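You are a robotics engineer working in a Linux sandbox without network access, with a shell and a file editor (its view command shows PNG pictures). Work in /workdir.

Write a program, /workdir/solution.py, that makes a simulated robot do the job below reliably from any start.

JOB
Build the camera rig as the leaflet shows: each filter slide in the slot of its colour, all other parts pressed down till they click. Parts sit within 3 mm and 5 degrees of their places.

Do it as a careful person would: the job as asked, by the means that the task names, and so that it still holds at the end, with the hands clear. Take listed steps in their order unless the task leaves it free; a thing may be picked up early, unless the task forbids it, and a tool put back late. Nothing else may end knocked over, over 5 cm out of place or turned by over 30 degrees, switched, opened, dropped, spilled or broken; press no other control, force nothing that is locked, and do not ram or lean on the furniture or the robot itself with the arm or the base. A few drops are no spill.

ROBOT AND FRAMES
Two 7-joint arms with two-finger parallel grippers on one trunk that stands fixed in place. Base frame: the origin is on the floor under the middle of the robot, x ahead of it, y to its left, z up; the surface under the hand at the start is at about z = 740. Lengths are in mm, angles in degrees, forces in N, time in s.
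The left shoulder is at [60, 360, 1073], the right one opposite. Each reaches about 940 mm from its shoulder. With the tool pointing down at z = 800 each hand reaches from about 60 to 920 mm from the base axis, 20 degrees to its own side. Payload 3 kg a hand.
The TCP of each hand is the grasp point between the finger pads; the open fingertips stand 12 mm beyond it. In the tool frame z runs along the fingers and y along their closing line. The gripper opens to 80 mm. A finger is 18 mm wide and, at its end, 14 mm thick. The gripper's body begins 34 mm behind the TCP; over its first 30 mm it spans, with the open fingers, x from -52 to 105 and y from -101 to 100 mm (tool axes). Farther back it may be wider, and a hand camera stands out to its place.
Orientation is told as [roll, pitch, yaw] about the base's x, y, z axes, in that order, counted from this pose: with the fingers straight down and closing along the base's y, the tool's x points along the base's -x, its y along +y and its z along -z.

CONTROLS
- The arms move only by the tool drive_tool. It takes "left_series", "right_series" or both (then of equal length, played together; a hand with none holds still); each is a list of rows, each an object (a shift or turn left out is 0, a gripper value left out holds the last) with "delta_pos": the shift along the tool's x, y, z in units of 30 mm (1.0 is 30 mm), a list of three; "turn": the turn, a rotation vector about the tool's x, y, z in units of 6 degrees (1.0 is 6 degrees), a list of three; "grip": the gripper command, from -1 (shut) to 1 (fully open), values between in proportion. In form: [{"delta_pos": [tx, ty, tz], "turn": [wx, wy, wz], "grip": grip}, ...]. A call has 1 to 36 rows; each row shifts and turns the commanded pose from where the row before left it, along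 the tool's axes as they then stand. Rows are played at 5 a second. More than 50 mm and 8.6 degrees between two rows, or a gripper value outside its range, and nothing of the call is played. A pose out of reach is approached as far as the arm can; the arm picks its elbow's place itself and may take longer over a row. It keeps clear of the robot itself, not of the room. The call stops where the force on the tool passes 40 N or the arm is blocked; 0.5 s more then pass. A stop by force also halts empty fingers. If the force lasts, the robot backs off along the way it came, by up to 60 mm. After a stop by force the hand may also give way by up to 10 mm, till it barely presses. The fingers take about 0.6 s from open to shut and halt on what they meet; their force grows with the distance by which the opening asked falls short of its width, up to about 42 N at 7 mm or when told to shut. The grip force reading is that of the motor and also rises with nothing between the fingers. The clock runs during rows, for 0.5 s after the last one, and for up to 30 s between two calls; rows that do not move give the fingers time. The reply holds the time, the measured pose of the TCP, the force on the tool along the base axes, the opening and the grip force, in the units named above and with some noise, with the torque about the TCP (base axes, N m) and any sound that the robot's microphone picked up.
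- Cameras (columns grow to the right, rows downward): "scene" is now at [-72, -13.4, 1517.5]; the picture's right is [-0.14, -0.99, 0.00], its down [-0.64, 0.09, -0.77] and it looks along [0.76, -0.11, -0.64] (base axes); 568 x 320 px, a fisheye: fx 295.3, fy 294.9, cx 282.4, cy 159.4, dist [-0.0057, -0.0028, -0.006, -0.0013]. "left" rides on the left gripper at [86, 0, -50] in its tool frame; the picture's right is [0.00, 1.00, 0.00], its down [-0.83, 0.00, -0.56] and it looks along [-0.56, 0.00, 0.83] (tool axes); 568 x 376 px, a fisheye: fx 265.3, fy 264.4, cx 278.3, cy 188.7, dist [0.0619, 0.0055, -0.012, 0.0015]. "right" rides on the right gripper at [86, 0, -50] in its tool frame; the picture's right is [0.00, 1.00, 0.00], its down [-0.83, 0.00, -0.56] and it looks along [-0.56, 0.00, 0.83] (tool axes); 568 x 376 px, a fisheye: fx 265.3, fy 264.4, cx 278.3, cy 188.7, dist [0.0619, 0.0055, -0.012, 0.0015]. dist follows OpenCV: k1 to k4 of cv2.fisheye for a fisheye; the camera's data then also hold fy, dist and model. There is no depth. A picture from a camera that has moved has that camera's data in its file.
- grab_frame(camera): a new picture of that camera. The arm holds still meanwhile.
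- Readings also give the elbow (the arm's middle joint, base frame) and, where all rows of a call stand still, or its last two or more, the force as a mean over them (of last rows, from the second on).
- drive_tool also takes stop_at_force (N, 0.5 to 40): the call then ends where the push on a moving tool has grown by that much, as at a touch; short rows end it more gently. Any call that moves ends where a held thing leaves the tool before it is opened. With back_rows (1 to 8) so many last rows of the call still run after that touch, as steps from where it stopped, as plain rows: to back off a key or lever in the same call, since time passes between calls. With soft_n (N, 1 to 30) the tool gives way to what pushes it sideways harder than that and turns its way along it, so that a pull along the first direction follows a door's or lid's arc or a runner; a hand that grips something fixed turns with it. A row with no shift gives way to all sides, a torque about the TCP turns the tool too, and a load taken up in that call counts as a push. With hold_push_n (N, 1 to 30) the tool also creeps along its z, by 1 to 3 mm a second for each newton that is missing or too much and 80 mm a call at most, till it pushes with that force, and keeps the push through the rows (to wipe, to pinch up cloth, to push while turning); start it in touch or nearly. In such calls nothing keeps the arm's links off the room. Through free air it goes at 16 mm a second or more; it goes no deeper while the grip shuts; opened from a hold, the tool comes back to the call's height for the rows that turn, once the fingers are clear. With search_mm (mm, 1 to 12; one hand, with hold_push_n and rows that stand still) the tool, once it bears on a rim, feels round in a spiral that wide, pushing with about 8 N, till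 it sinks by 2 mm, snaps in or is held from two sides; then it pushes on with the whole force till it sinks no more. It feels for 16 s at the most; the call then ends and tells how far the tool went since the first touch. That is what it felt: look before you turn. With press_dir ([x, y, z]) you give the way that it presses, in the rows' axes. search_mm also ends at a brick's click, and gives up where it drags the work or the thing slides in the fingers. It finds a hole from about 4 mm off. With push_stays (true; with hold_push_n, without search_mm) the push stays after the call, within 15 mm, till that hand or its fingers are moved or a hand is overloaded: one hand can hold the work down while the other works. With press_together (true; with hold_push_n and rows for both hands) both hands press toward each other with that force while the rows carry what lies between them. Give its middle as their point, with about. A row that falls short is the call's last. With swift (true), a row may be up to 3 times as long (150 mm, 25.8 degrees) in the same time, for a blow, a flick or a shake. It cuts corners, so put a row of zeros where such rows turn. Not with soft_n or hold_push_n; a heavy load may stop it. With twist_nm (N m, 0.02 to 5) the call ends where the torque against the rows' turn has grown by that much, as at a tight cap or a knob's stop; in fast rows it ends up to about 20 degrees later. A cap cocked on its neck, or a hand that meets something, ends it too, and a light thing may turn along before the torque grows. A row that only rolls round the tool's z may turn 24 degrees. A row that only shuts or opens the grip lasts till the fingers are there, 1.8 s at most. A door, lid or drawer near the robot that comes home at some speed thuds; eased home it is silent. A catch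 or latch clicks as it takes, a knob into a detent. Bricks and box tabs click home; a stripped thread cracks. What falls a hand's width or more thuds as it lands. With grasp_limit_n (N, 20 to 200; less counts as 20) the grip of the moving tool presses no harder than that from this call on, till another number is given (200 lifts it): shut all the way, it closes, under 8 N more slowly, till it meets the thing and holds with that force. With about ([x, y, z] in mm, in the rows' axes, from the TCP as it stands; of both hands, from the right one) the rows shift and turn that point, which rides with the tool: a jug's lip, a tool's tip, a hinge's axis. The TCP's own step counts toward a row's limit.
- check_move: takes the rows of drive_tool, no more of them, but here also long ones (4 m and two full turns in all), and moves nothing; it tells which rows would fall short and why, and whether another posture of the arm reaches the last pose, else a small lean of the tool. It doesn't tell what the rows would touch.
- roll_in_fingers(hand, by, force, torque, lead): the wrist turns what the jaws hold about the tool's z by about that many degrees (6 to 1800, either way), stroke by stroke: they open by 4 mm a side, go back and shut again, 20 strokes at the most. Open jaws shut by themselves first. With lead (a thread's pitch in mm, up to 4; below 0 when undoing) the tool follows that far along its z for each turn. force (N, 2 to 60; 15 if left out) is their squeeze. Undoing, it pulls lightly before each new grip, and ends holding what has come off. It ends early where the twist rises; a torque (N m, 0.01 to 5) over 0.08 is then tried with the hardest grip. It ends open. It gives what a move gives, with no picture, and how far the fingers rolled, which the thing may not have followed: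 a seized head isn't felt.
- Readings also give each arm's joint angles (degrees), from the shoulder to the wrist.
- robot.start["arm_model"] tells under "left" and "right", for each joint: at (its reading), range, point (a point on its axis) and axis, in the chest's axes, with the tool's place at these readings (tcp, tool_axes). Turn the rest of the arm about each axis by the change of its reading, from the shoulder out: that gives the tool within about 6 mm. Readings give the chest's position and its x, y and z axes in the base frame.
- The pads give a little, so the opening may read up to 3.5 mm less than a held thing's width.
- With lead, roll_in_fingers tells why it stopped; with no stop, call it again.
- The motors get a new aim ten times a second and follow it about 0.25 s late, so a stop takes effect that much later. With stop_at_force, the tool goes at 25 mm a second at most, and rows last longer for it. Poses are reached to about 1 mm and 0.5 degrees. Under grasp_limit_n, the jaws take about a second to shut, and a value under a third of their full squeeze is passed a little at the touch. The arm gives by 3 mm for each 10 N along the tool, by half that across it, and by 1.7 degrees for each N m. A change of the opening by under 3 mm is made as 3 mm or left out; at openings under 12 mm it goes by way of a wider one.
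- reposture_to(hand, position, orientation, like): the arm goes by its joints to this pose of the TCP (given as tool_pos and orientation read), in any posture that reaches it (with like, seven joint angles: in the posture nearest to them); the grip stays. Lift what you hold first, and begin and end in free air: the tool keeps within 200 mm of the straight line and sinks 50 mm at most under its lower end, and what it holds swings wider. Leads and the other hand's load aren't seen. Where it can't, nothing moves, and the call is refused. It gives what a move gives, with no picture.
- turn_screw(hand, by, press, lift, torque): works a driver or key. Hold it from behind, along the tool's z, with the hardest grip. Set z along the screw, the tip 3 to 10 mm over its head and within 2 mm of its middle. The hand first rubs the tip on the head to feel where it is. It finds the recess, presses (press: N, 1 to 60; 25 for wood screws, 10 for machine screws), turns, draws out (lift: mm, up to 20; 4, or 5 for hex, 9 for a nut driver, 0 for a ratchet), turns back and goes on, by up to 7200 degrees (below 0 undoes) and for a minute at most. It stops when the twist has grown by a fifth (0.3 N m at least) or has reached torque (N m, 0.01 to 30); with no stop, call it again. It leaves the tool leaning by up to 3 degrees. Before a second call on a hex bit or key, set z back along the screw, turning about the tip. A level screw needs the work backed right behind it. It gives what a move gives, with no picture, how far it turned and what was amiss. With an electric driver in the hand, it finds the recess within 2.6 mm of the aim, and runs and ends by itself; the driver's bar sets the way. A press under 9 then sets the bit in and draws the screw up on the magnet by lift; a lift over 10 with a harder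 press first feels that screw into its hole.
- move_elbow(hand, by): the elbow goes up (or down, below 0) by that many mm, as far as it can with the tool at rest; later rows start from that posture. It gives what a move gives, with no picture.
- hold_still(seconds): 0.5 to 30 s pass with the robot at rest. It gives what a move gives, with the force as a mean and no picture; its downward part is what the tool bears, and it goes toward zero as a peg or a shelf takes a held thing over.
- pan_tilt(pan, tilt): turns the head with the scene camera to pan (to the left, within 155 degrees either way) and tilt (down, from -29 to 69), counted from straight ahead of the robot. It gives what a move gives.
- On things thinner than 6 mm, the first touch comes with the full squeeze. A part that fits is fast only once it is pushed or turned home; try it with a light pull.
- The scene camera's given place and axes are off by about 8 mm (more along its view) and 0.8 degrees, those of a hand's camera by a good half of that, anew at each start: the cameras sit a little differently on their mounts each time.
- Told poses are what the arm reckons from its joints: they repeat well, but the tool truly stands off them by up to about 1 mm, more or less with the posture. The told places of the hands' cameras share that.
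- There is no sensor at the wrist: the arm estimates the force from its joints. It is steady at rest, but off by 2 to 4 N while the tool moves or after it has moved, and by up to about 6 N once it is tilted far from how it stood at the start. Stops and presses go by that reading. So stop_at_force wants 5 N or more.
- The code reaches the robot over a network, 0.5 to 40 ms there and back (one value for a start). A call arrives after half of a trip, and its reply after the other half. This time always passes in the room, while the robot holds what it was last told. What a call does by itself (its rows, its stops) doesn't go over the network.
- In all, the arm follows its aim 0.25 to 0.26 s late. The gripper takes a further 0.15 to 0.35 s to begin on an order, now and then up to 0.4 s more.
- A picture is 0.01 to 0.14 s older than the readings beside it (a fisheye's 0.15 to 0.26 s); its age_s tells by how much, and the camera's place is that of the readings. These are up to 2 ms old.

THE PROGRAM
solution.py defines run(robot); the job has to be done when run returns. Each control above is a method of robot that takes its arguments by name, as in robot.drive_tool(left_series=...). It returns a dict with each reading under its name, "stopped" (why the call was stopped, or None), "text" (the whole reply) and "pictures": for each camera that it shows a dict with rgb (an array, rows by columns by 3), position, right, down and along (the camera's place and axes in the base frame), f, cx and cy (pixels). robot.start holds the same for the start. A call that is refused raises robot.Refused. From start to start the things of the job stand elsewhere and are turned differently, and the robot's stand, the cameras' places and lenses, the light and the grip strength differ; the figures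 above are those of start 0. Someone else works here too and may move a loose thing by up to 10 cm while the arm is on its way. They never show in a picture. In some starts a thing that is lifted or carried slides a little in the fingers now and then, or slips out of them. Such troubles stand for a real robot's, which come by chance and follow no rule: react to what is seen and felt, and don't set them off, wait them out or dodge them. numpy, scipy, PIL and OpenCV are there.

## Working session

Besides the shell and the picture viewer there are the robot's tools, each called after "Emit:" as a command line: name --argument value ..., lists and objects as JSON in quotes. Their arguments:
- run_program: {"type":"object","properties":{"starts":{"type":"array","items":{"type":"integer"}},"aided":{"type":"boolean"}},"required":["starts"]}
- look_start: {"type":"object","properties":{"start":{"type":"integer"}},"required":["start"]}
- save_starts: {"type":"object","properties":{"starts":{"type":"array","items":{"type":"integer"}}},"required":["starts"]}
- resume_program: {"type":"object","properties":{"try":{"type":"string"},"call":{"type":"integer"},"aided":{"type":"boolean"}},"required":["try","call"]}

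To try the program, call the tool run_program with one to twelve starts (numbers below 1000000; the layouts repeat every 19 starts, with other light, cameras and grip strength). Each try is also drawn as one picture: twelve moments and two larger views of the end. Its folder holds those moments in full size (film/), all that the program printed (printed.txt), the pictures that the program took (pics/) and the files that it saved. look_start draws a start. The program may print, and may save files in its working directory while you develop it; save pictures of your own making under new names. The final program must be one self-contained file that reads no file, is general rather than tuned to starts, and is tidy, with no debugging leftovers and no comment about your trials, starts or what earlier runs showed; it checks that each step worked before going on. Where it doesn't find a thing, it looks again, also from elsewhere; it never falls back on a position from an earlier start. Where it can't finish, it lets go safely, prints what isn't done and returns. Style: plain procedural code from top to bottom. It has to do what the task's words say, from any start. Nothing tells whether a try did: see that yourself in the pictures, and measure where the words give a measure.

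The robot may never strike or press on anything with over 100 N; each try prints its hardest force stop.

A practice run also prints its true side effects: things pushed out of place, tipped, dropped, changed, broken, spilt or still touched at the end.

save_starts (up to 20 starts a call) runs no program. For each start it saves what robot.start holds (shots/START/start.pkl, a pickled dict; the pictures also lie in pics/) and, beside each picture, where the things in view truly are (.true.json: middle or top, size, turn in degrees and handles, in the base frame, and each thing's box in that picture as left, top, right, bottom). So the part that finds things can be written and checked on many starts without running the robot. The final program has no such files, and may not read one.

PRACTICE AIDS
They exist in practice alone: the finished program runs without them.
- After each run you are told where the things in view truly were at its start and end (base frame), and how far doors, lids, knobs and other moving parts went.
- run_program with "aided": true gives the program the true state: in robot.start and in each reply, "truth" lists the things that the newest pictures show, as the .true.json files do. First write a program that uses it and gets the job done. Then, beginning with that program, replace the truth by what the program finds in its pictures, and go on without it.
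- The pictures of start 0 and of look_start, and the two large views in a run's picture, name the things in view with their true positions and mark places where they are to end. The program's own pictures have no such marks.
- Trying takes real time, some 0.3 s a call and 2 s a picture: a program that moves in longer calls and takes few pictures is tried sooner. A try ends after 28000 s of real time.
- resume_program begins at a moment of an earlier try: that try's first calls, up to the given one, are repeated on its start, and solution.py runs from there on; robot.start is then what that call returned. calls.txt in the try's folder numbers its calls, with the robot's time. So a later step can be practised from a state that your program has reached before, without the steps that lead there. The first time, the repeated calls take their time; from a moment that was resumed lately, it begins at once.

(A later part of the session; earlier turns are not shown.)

View /workdir/dev/m0.png

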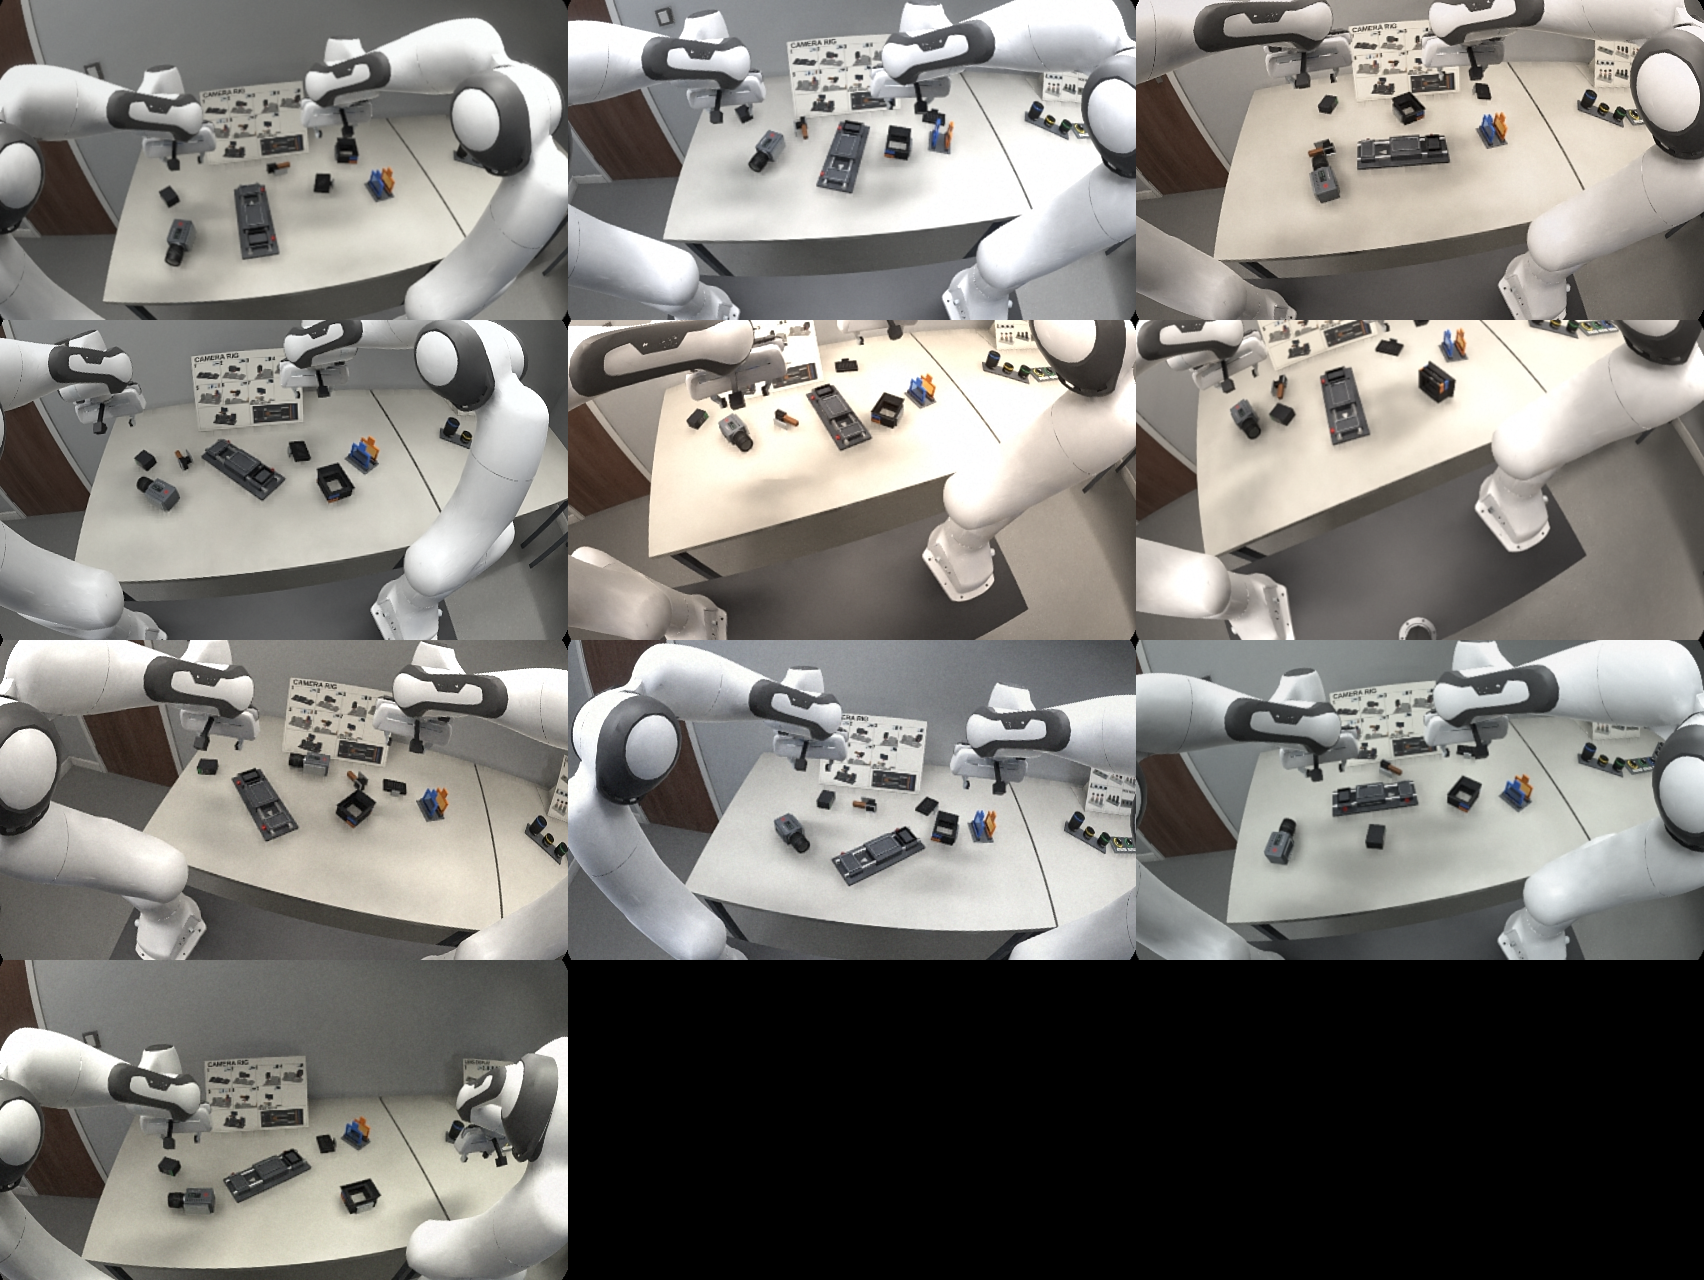

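View /workdir/dev/m1.png

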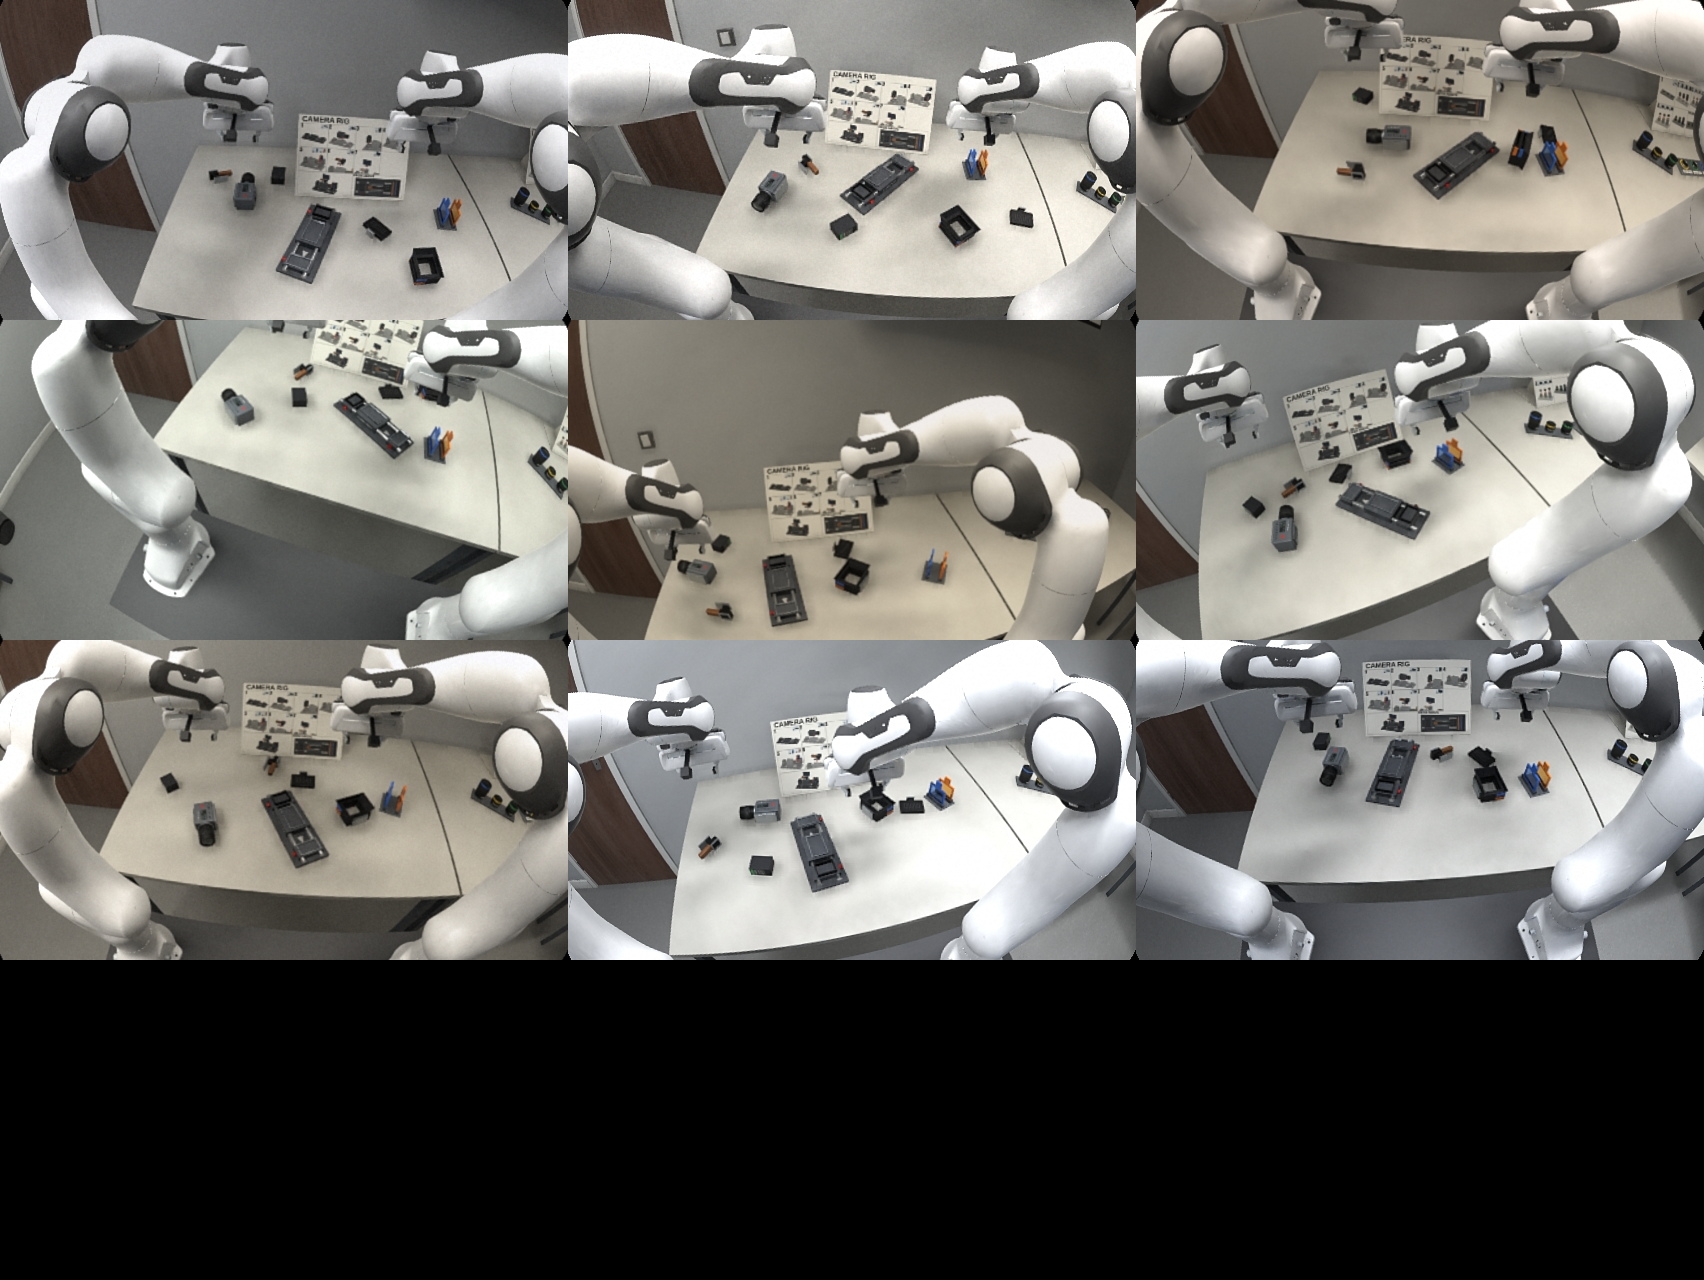

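```bash
cd /workdir; cat > dev/mv.py <<'E'
import numpy as np, pickle, cv2
from scipy.spatial.transform import Rotation as Rot
R0=np.diag([-1.,1,-1])
def ori2R(o): return Rot.from_euler('xyz',o,degrees=True).as_matrix()@R0
def R2ori(R): return Rot.from_matrix(R@R0).as_euler('xyz',degrees=True)
class S: pass
st=S()
def init(robot):
    st.robot=robot; st.last=robot.start; st.n=0; st.saved=[]
def pose(h): return np.array(st.last[h+'_tool_pos'],float), ori2R(st.last[h+'_orientation'])
def rows_to(p0,Ra,p1,Rb,step=40,turn=8,grip=None):
    rv=Rot.from_matrix(Ra.T@Rb).as_rotvec()
    n=max(1,int(np.ceil(max(np.linalg.norm(p1-p0)/step,np.degrees(np.linalg.norm(rv))/turn))))
    out=[];R=Ra
    for i in range(n):
        r={'delta_pos':list(map(float,R.T@(p1-p0)/n/30)),'turn':list(map(float,np.degrees(rv)/n/6))}
        if grip is not None: r['grip']=grip
        out.append(r); R=R@Rot.from_rotvec(rv/n).as_matrix()
    return out
def goto(h,p,R,step=40,turn=8,grip=None,**kw):
    p0,Ra=pose(h)
    rows=rows_to(p0,Ra,np.array(p,float),R,step,turn,grip)
    for i in range(0,len(rows),36):
        st.last=st.robot.drive_tool(**{h+'_series':rows[i:i+36]},**kw)
    p2,R2=pose(h)
    print('goto',h,np.round(p,1),'err',np.round(p2-p,1),round(np.degrees(Rot.from_matrix(R2.T@R).magnitude()),2),st.last['stopped'],st.last[h+'_joint angles'],list(st.last.get('pictures',{})))
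    return st.last
CAMP=np.array([86,0,-50.]); CAMR=np.array([[0,1,0],[-0.8275,0,-0.5614],[-0.5614,0,0.8275]]).T
def look_pose(target,dist,az,el,roll=0):
    a=np.array([np.cos(np.radians(az))*np.cos(np.radians(el)),np.sin(np.radians(az))*np.cos(np.radians(el)),-np.sin(np.radians(el))])
    r=np.array([-np.sin(np.radians(az)),np.cos(np.radians(az)),0]); d=np.cross(a,r)
    C=np.array([r,d,a]).T@Rot.from_euler('z',roll,degrees=True).as_matrix()
    R=Rot.from_matrix(C@CAMR.T).as_matrix()
    return np.array(target)-a*dist-R@CAMP,R
def snap(h,name):
    r=st.robot.grab_frame(camera=h)
    st.saved.append((name,h,r))
    return r
def save(fn='snaps.pkl'):
    pickle.dump(st.saved,open(fn,'wb'))
E
cat dev/mv.py > solution.py; cat >> solution.py <<'E'
def run(robot):
    init(robot)
    print(robot.start.get('truth'))
    h='right'
    r=goto(h,[560,-60,1040],ori2R([0,0,0]))if False else None
    goto('left',[500,400,1050],ori2R([0,0,0]))
    print(st.last['text'])
    print(st.last.keys())
    for i,(t,d) in enumerate([([917,-25,873],330),([945,90,940],190),([945,-25,940],190),([945,-140,940],190),([917,-140,873],190),([917,-25,873],190),([917,90,873],190),([880,80,800],190),([880,-120,800],190)]):
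        p,R=look_pose(t,d,0,35)
        goto(h,p,R)
        r=snap(h,'leaf%d'%i)
    print(r['text'],r.keys())
    print(r.get('truth'))
    save()
E
```

```text
(no output)
```

Emit:
run_program --starts '[3]' --aided true

```text
start 3: the program ran to its end; ended at 13 s after 19 calls; force stops 0; side effects: none; picture: runs/003_start3/film.png
truly, at the start (base frame, mm): camera table stand middle [606.0, 27.0, 764.0], turned 42.0 degrees; orange filter slide middle [592.0, -422.0, 794.0], turned -59.0 degrees; blue filter slide middle [568.0, -381.0, 794.0], turned -59.0 degrees; box camera middle [523.0, 316.0, 768.0], turned 54.0 degrees; block battery middle [687.0, 386.0, 758.0], turned 48.0 degrees; matte box middle [475.0, -269.0, 767.0], turned -78.0 degrees; carrying handle middle [675.0, 233.0, 756.0], turned -154.0 degrees; field monitor middle [651.0, -179.0, 751.0], turned 5.0 degrees; slotted holder middle [580.0, -402.0, 750.0], turned -59.0 degrees; leaflet middle [917.0, -25.0, 873.0], turned -91.0 degrees
truly, at the end (base frame, mm): camera table stand middle [606.0, 27.0, 764.0], turned 42.0 degrees; orange filter slide middle [592.0, -422.0, 794.0], turned -59.0 degrees; blue filter slide middle [568.0, -381.0, 794.0], turned -59.0 degrees; box camera middle [523.0, 316.0, 768.0], turned 54.0 degrees; block battery middle [687.0, 386.0, 758.0], turned 48.0 degrees; matte box middle [475.0, -269.0, 767.0], turned -78.0 degrees; carrying handle middle [675.0, 233.0, 756.0], turned -154.0 degrees; field monitor middle [651.0, -179.0, 751.0], turned 5.0 degrees; leaflet middle [917.0, -25.0, 873.0], turned -91.0 degrees; slotted holder middle [580.0, -402.0, 750.0], turned -59.0 degrees
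 744.8  -25.  1046.2] err [0.2 0.5 0.2] 0.13 None [24.8, 30.6, 3.6, 84.6, -15.8, 47.2, 36.5] []
goto right [ 887.5   90.  1032.9] err [-69.1 -55.6   5.7] 0.18 None [28.4, 61.6, 3.3, 32.6, -14.1, 67.9, 32.6] []
goto right [ 887.5  -25.  1032.9] err [-66.2  56.4   6.1] 0.24 None [28.5, 64.0, 2.4, 28.1, -13.1, 69.8, 31.7] []
goto right [ 887.5 -140.  1032.9] err [-0.8 -1.3 -1. ] 0.12 None [16.6, 56.6, -1.8, 42.9, -4.6, 60.6, 17.6] []
goto right [ 859.5 -140.   965.9] err [-0.4  0.1  0.1] 0.13 None [17.7, 49.0, -2.3, 66.1, -5.7, 45.0, 20.0] []
goto right [859.5 -25.  965.9] err [0.2 0.2 0.2] 0.19 None [25.2, 68.9, -2.9, 30.1, -6.5, 62.2, 26.8] []
goto right [859.5  90.  965.9] err [  -0.4 -113.6    0.2] 0.24 None [25.3, 68.6, -3.0, 30.5, -6.5, 62.1, 26.9] []
goto right [822.5  80.  892.9] err [ 19.2 -61.8  42.3] 0.24 None [29.1, 72.4, -5.5, 28.1, -5.2, 60.9, 30.2] []
goto right [ 822.5 -120.   892.9] err [-0.   0.1  0. ] 0.2 None [25.2, 48.4, -9.2, 79.1, 0.0, 33.1, 20.3] []
taken dict_keys(['stopped', 'text', 'taken', 'truth', 'pictures'])
[{'name': 'camera table stand', 'centre': [606.0, 27.0, 764.0], 'size': [300.0, 116.0, 49.0], 'yaw': 42.0, 'tilt': 0, 'foot_top_z': [740.0, 789.0]}, {'name': 'orange filter slide', 'centre': [592.0, -422.0, 794.0], 'size': [6.0, 80.0, 98.0], 'yaw': -59.0, 'tilt': 0, 'foot_top_z': [745.0, 843.0]}, {'name': 'blue filter slide', 'centre': [568.0, -381.0, 794.0], 'size': [6.0, 80.0, 98.0], 'yaw': -59.0, 'tilt': 0, 'foot_top_z': [745.0, 843.0]}, {'name': 'box camera', 'centre': [523.0, 316.0, 768.0], 'size': [150.0, 56.0, 77.0], 'yaw': 54.0, 'tilt': 90, 'foot_top_z': [740.0, 796.0]}, {'name': 'block battery', 'centre': [687.0, 386.0, 758.0], 'size': [36.0, 52.0, 70.0], 'yaw': 48.0, 'tilt': 90, 'foot_top_z': [740.0, 776.0]}, {'name': 'matte box',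 'centre': [475.0, -269.0, 767.0], 'size': [55.0, 116.0, 89.0], 'yaw': -78.0, 'tilt': 90, 'foot_top_z': [740.0, 795.0]}, {'name': 'carrying handle', 'centre': [675.0, 233.0, 756.0], 'size': [94.0, 34.0, 49.0], 'yaw': -154.0, 'tilt': 90, 'foot_top_z': [735.0, 777.0]}, {'name': 'field monitor', 'centre': [651.0, -179.0, 751.0], 'size': [92.0, 26.0, 71.0], 'yaw': 5.0, 'tilt': 94, 'foot_top_z': [735.0, 766.0]}, {'name': 'leaflet', 'centre': [917.0, -25.0, 873.0], 'size': [420.0, 193.0, 265.0], 'yaw': -91.0, 'tilt': 0, 'foot_top_z': [740.0, 1005.0]}, {'name': 'slotted holder', 'centre': [580.0, -402.0, 750.0], 'size': [84.0, 100.0, 21.0], 'yaw': -59.0, 'tilt': 0, 'foot_top_z': [740.0, 761.0]}]
```

```bash
cd /workdir; ls -R runs/003_start3; head -c 2500 runs/003_start3/printed.txt; cat runs/003_start3/calls.txt | cut -c1-200
```

```text
runs/003_start3:
calls.txt
film
film.png
pics
printed.txt
snaps.pkl
solution.py

runs/003_start3/film:
00_0s.png
01_0s.png
02_7s.png
03_7s.png
04_7s.png
05_7s.png
06_13s.png
07_13s.png
08_13s.png
09_13s.png
10_13s.png
11_13s.png

runs/003_start3/pics:
000_left.json
000_left.png
000_right.json
000_right.png
000_scene.json
000_scene.png
003_right.json
003_right.png
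005_right.json
005_right.png
007_right.json
007_right.png
010_right.json
010_right.png
012_right.json
012_right.png
014_right.json
014_right.png
016_right.json
016_right.png
018_right.json
018_right.png
021_right.json
021_right.png
[{'name': 'camera table stand', 'centre': [606.0, 27.0, 764.0], 'size': [300.0, 116.0, 49.0], 'yaw': 42.0, 'tilt': 0, 'foot_top_z': [740.0, 789.0]}, {'name': 'orange filter slide', 'centre': [592.0, -422.0, 794.0], 'size': [6.0, 80.0, 98.0], 'yaw': -59.0, 'tilt': 0, 'foot_top_z': [745.0, 843.0]}, {'name': 'blue filter slide', 'centre': [568.0, -381.0, 794.0], 'size': [6.0, 80.0, 98.0], 'yaw': -59.0, 'tilt': 0, 'foot_top_z': [745.0, 843.0]}, {'name': 'box camera', 'centre': [523.0, 316.0, 768.0], 'size': [150.0, 56.0, 77.0], 'yaw': 54.0, 'tilt': 90, 'foot_top_z': [740.0, 796.0]}, {'name': 'block battery', 'centre': [687.0, 386.0, 758.0], 'size': [36.0, 52.0, 70.0], 'yaw': 48.0, 'tilt': 90, 'foot_top_z': [740.0, 776.0]}, {'name': 'matte box', 'centre': [475.0, -269.0, 767.0], 'size': [55.0, 116.0, 89.0], 'yaw': -78.0, 'tilt': 90, 'foot_top_z': [740.0, 795.0]}, {'name': 'carrying handle', 'centre': [675.0, 233.0, 756.0], 'size': [94.0, 34.0, 49.0], 'yaw': -154.0, 'tilt': 90, 'foot_top_z': [735.0, 777.0]}, {'name': 'field monitor', 'centre': [651.0, -179.0, 751.0], 'size': [92.0, 26.0, 71.0], 'yaw': 5.0, 'tilt': 94, 'foot_top_z': [735.0, 766.0]}, {'name': 'slotted holder', 'centre': [580.0, -402.0, 750.0], 'size': [84.0, 100.0, 21.0], 'yaw': -59.0, 'tilt': 0, 'foot_top_z': [740.0, 761.0]}, {'name': 'leaflet', 'centre': [917.0, -25.0, 873.0], 'size': [420.0, 193.0, 265.0], 'yaw': -91.0, 'tilt': 0, 'foot_top_z': [740.0, 1005.0]}]
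goto left [ 500  400 1050] err [ 0.3  0.2 -0.8] 0.14 None [-2.2, -16.8, -2.9, 140.3, -0.9, 56.3, -4.5] []
clock: 0.9
left_tool_pos: [500.3, 400.2, 1049.2]
left_orientation: [-0.1, -0.1, 0.0]
left_contact_force: [-2.3, 0.1, -1.7]
left_torque: [0.05, -0.19, 0.04]
left_grip_width: 80.0
left_grasp_force: 0.1
left_joint angles: [-2.2, -16.8, -2.9, 140.3, -0.9, 56.3, -4.5]
left_elbow: [47.0, 364.1, 1399.1]
right_tool_pos: [647.2, -211.5, 999.1]
right_orientation: [0.0, 0.0, 0.1]
right_contact_force: [0.1, 0.3, -0.3]
right_torque: [-0.03, 0.09, 0.1]
right_grip_width: 80.0
right_grasp_force: 0.0
right_joint angles: [10.2, 13.9, 4.2, 111.3, -1.3, 54.9, 14.9]
right_elbow: [212.1, -325.9, 1360.0]
left joints allow a turn about the tool's z of: [250.0, -130.0]
chest position: [0.2, -0.0, 1072.7]
chest axes: [[1.0, 0.0, -0.0002], [0.0, 1.0, 0.0001], [0.0002, -0.0001, 1.0]]
head pan, tilt: [-8.2, 50.5]
dict_keys(['stopped', 'text', 'clock', 'left_tool_pos', 'left_orientation', 'left_contact_force', 'left_torque', 'left_grip_width', 'left_grasp_force'1 0.9 s drive_tool
2 2.7 s drive_tool
3 2.7 s grab_frame
4 4.0 s drive_tool
5 4.0 s grab_frame
6 4.8 s drive_tool
7 4.8 s grab_frame
8 6.6 s drive_tool
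9 6.6 s grab_frame
10 7.7 s drive_tool
11 7.7 s grab_frame
12 9.3 s drive_tool
13 9.3 s grab_frame
14 10.2 s drive_tool
15 10.2 s grab_frame
16 11.2 s drive_tool
17 11.2 s grab_frame
18 12.7 s drive_tool
19 12.7 s grab_frame
```

View /workdir/runs/003_start3/film.png

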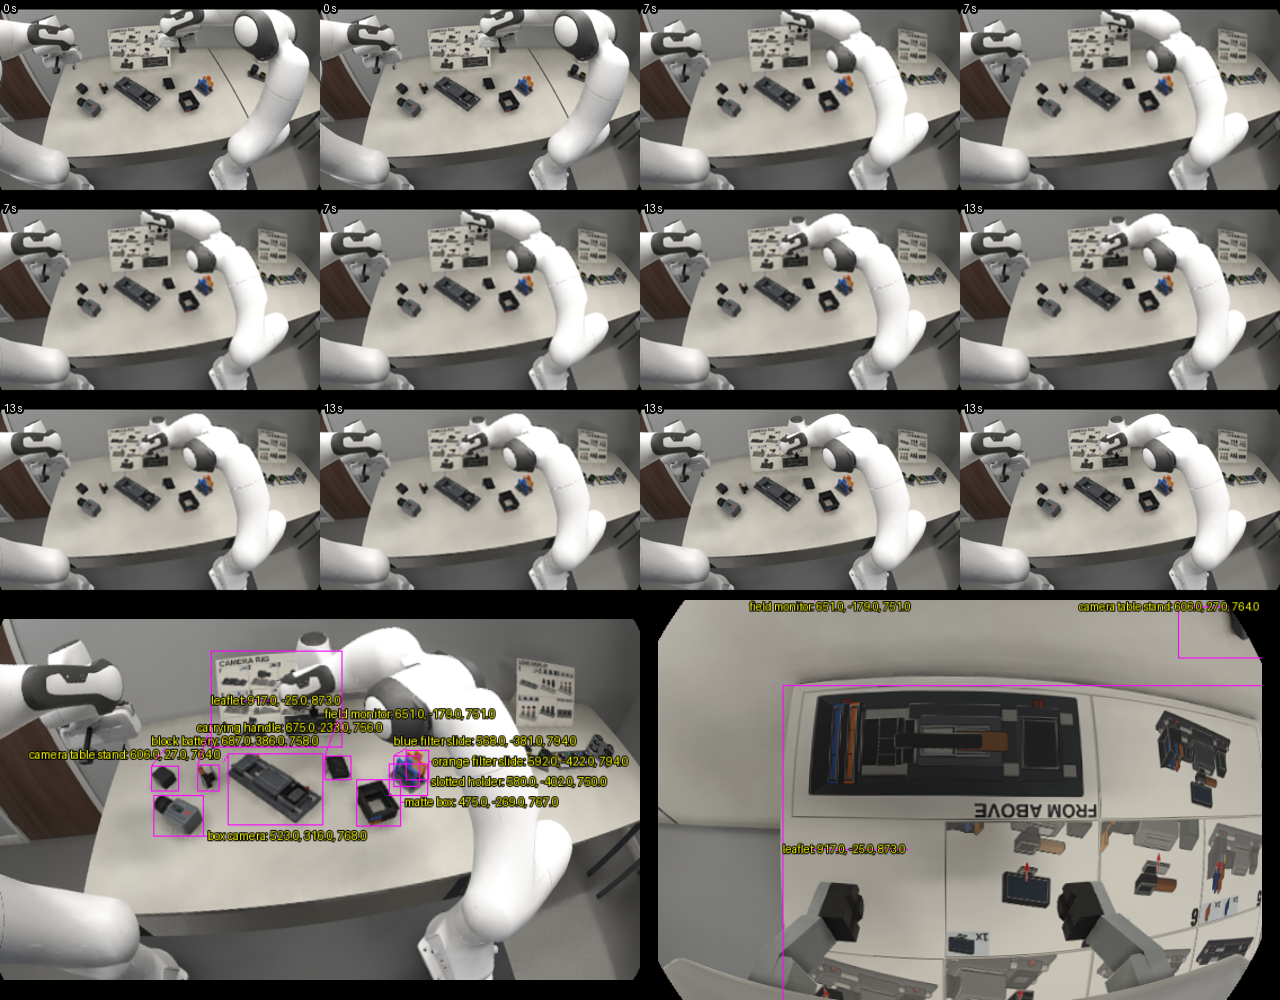

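```bash
cd /workdir; cat > dev/cam.py <<'E'
import numpy as np, cv2, pickle, json
def project(c,P):
    P=np.asarray(P,float)
    q=(P-np.asarray(c['position']))@np.array([c['right'],c['down'],c['along']]).T
    r=np.hypot(q[...,0],q[...,1]); th=np.arctan2(r,q[...,2]); k=c['dist']; t2=th*th
    d=th*(1+t2*(k[0]+t2*(k[1]+t2*(k[2]+t2*k[3]))))/np.maximum(r,1e-9)
    return np.stack([c['f']*q[...,0]*d+c['cx'],c['fy']*q[...,1]*d+c['cy']],-1)
def rays(c,uv):
    uv=np.asarray(uv,float)
    x=(uv[...,0]-c['cx'])/c['f']; y=(uv[...,1]-c['cy'])/c['fy']; r=np.hypot(x,y); th=r.copy(); k=c['dist']
    for _ in range(8):
        t2=th*th; th=r/(1+t2*(k[0]+t2*(k[1]+t2*(k[2]+t2*k[3]))))
    s=np.sin(th)/np.maximum(r,1e-9)
    return np.stack([x*s,y*s,np.cos(th)],-1)@np.array([c['right'],c['down'],c['along']])
def load(fn):
    c=json.load(open(fn[:-4]+'.json')); c['rgb']=cv2.imread(fn)[:,:,::-1].copy()
    for k in ('position','right','down','along','dist'): c[k]=np.array(c[k])
    return c
def warp(c,P,interp=cv2.INTER_CUBIC):
    uv=project(c,P).astype(np.float32)
    return cv2.remap(c['rgb'],uv[...,0],uv[...,1],interp)
E
python3 - <<'E'
import sys; sys.path.insert(0,'dev')
from cam import *
import glob
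fs=sorted(glob.glob('runs/003_start3/pics/*right.png'))[1:]
ims=[cv2.imread(f)[::-1,::-1] for f in fs]
cv2.imwrite('dev/a.png',np.vstack([np.hstack(ims[i*3:i*3+3]) for i in range(3)]))
E
```

```text
(no output)
```

View /workdir/dev/a.png

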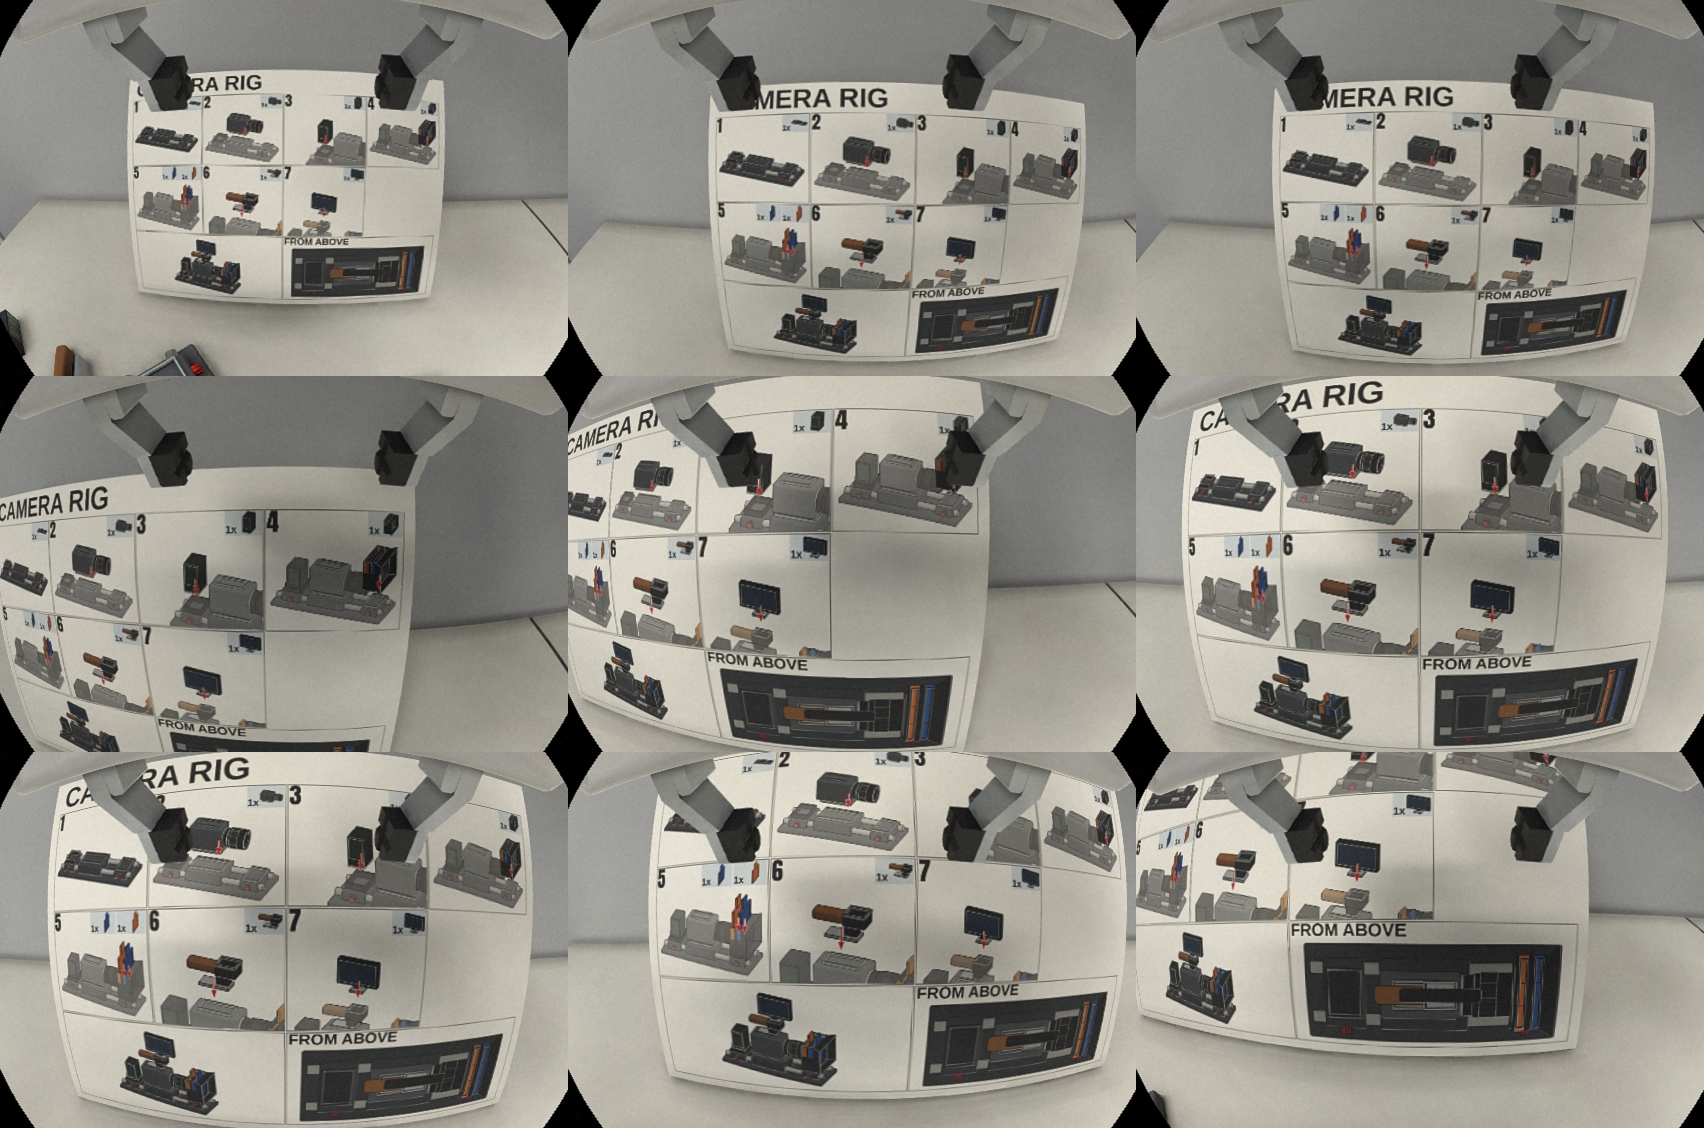

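```bash
cd /workdir; cat dev/mv.py > solution.py; cat >> solution.py <<'E'
def ring(h,name,c,z,yaws,back=95):
    for y in yaws:
        R=ori2R([0,0,y]); f=np.array([np.cos(np.radians(y)),np.sin(np.radians(y)),0])
        p=np.array([c[0],c[1],z])+f*(86-back)
        turnto(h,y,p)
        snap(h,'%s_%d'%(name,y))
cur={'left':0,'right':0}
def turnto(h,y,p):
    while abs(y-cur[h])>150:
        cur[h]+=np.sign(y-cur[h])*120
        goto(h,pose(h)[0],ori2R([0,0,cur[h]]))
    goto(h,p,ori2R([0,0,y])); cur[h]=y
def run(robot):
    init(robot)
    T={t['name']:t['centre'] for t in robot.start['truth']}
    goto('right',[500,-450,1050],ori2R([0,0,0]))
    h='left'
    # leaflet
    n=np.array([0.8,0,-0.6]); up=np.array([0.6,0,0.8]); c=np.array([917,-25,873])
    def leaf(h,ys):
        for u in (75,0,-75):
            for y in ys:
                p,R=look_pose(c+up*u+np.array([0,y,0]),135,0,42)
                goto(h,p,R); snap(h,'leaf')
            ys=ys[::-1]
        goto(h,[600,0,1000],ori2R([0,0,0]))
    goto(h,[700,130,1050],ori2R([0,0,0]))
    leaf(h,[155,55])
    LY=[0,60,115,-60,-120,-180]
    for nm,z in (('box camera',835),('block battery',825),('carrying handle',825)):
        turnto(h,cur[h],np.array([T[nm][0],T[nm][1],880]))
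        ring(h,nm,T[nm],z,LY)
    s=np.array(T['camera table stand']); d=np.array([np.cos(np.radians(42)),np.sin(np.radians(42)),0])
    for k in (100,0,-100):
        ring(h,'stand%d'%k,s+d*k,835,[-138,-48,42,115] if k else [115,42,-48,-138],back=60)
    turnto(h,0,np.array([500,450,1050]))
    h='right'
    goto(h,[700,-130,1050],ori2R([0,0,0]))
    leaf(h,[-155,-55])
    RY=[-y for y in LY]
    for nm,z in (('field monitor',825),('matte box',850),('slotted holder',880)):
        turnto(h,cur[h],np.array([T[nm][0],T[nm][1],900]))
        ring(h,nm,T[nm],z,RY)
    save()
E
```

```text
(no output)
```

Emit:
run_program --starts '[3]' --aided true

```text
start 3: the program ran to its end; ended at 179 s after 142 calls; force stops 0; side effects: none; picture: runs/004_start3/film.png
truly, at the start (base frame, mm): camera table stand middle [606.0, 27.0, 764.0], turned 42.0 degrees; orange filter slide middle [592.0, -422.0, 794.0], turned -59.0 degrees; blue filter slide middle [568.0, -381.0, 794.0], turned -59.0 degrees; box camera middle [523.0, 316.0, 768.0], turned 54.0 degrees; block battery middle [687.0, 386.0, 758.0], turned 48.0 degrees; matte box middle [475.0, -269.0, 767.0], turned -78.0 degrees; carrying handle middle [675.0, 233.0, 756.0], turned -154.0 degrees; field monitor middle [651.0, -179.0, 751.0], turned 5.0 degrees; slotted holder middle [580.0, -402.0, 750.0], turned -59.0 degrees; leaflet middle [917.0, -25.0, 873.0], turned -91.0 degrees
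truly, at the end (base frame, mm): camera table stand middle [606.0, 27.0, 764.0], turned 42.0 degrees; orange filter slide middle [592.0, -422.0, 794.0], turned -59.0 degrees; blue filter slide middle [568.0, -381.0, 794.0], turned -59.0 degrees; box camera middle [516.0, 252.0, 768.0], turned 53.0 degrees; block battery middle [687.0, 386.0, 758.0], turned 48.0 degrees; matte box middle [475.0, -269.0, 767.0], turned -78.0 degrees; carrying handle middle [675.0, 233.0, 756.0], turned -154.0 degrees; field monitor middle [651.0, -179.0, 751.0], turned 5.0 degrees; slotted holder middle [580.0, -402.0, 750.0], turned -59.0 degrees
 [39.6, 35.9, -22.7, 109.6, 21.4, 38.7, 118.7] []
goto right [ 654.9 -170.5  825.4] err [ 0.3  0.3 -0.2] 0.24 None [20.7, 33.3, -3.1, 110.4, 2.7, 36.3, 10.8] []
goto right [ 646.5 -186.8  825. ] err [ 0.3 -0.9  0.2] 0.22 None [8.9, 31.8, 7.6, 113.4, -6.8, 35.2, -39.4] []
goto right [ 655.5 -186.8  825. ] err [0.1 0.7 0.1] 0.42 None [-2.1, 34.5, 18.9, 110.6, -17.5, 37.9, -92.1] []
goto right [ 660. -179.  825.] err [-1.2  0.  -0.4] 0.22 None [-10.5, 37.8, 28.6, 109.0, -27.5, 40.1, -145.6] []
goto right [ 475. -269.  900.] err [0.4 0.  0.5] 0.3 None [-30.1, -3.8, 43.1, 151.5, 5.4, 31.1, -171.5] []
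goto right [ 475.4 -269.   900.5] err [0.2 0.3 0.4] 0.22 None [-33.2, -3.9, 46.3, 151.2, 5.6, 31.8, -51.7] []
goto right [ 466. -269.  850.] err [ 0.1  0.1 -0.3] 0.32 None [-35.8, 6.8, 46.1, 153.0, -13.4, 22.9, 22.4] []
goto right [ 470.5 -261.2  850. ] err [-0.2  0.2 -0.1] 0.25 None [-25.3, 6.7, 36.9, 152.2, -10.1, 22.8, 81.0] []
goto right [ 478.8 -260.8  850. ] err [ 0.1  0.2 -0.4] 0.14 None [54.7, 8.4, -39.0, 150.5, 13.5, 23.5, 118.4] []
goto right [ 478.9 -260.6  849.6] err [-0.3 -0.2  0.2] 0.22 None [37.0, 6.9, -22.5, 150.6, 6.7, 23.5, 3.4] []
goto right [ 470.5 -276.8  850. ] err [ 0.2  0.2 -0.9] 0.44 None [29.6, 5.3, -17.4, 152.7, 3.7, 22.5, -51.4] []
goto right [ 479.5 -276.8  850. ] err [ 0.6 -0.7  0.5] 0.44 None [22.6, 5.9, -10.9, 151.3, 3.4, 22.7, -111.1] []
goto right [ 484. -269.  850.] err [-0.4  0.3 -0.1] 0.3 None [16.4, 6.7, -4.1, 150.1, 0.6, 23.3, -168.1] []
goto right [ 580. -402.  900.] err [ 0.  -0.3 -0.7] 0.33 None [9.7, 11.3, -14.2, 132.8, 5.1, 36.5, -188.2] []
goto right [ 580.  -402.3  899.3] err [-0.1  0.  -0.3] 0.24 None [24.0, 12.5, -28.3, 132.8, 10.1, 36.8, -71.8] []
goto right [ 571. -402.  880.] err [ 0.  -0.1 -0.3] 0.1 None [33.0, 15.3, -36.6, 134.6, 16.2, 34.1, -16.2] []
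goto right [ 575.5 -394.2  880. ] err [-0.5  0.1 -0.4] 0.24 None [43.8, 18.6, -46.2, 133.6, 23.3, 35.4, 39.9] []
goto right [ 583.8 -393.8  880. ] err [ 0.3 -0.3  0.2] 0.25 None [52.6, 24.7, -55.3, 130.7, 32.7, 39.5, 88.7] []
goto right [ 584.1 -394.1  880.2] err [0.1 0.3 0.1] 0.71 None [31.5, 16.7, -34.4, 132.2, 16.3, 34.9, -20.9] []
goto right [ 575.5 -409.8  880. ] err [-0.5 -0.2  0.9] 0.24 None [21.0, 14.1, -25.8, 134.0, 10.6, 33.6, -73.0] []
goto right [ 584.5 -409.8  880. ] err [ 0.6 -0.4  0. ] 0.17 None [13.1, 14.8, -18.1, 131.8, 8.1, 34.5, -131.0] []
goto right [ 589. -402.  880.] err [-0.5  0.5 -0.3] 0.17 None [3.7, 14.6, -8.0, 131.4, 3.7, 34.3, -187.2] []
```

```bash
cd /workdir; cat > dev/mont.py <<'E'
import sys,pickle,cv2,numpy as np
def mont(ims,cols,fn,gamma=0.6):
    ims=list(ims)
    while len(ims)%cols: ims.append(ims[0]*0)
    M=np.vstack([np.hstack(ims[i:i+cols]) for i in range(0,len(ims),cols)])
    M=(255*(M/255.)**gamma).astype(np.uint8)
    cv2.imwrite(fn,M[:,:,::-1])
def snaps(run,pre=''):
    return [(n,h,r['pictures'][h]) for n,h,r in pickle.load(open(run+'/snaps.pkl','rb')) if n.startswith(pre)]
if __name__=='__main__':
    S=snaps(sys.argv[1],sys.argv[2]); print([n for n,_,_ in S])
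    mont([c['rgb'][::-1,::-1] for _,_,c in S],3,sys.argv[3],float(sys.argv[4]) if len(sys.argv)>4 else 0.6)
E
R=runs/004_start3; python3 dev/mont.py $R leaf dev/a.png 0.8;python3 dev/mont.py $R box dev/b.png;python3 dev/mont.py $R stand dev/c.png
```

```text
['leaf', 'leaf', 'leaf', 'leaf', 'leaf', 'leaf', 'leaf', 'leaf', 'leaf', 'leaf', 'leaf', 'leaf']
['box camera_0', 'box camera_60', 'box camera_115', 'box camera_-60', 'box camera_-120', 'box camera_-180']
['stand100_-138', 'stand100_-48', 'stand100_42', 'stand100_115', 'stand0_115', 'stand0_42', 'stand0_-48', 'stand0_-138', 'stand-100_-138', 'stand-100_-48', 'stand-100_42', 'stand-100_115']
```

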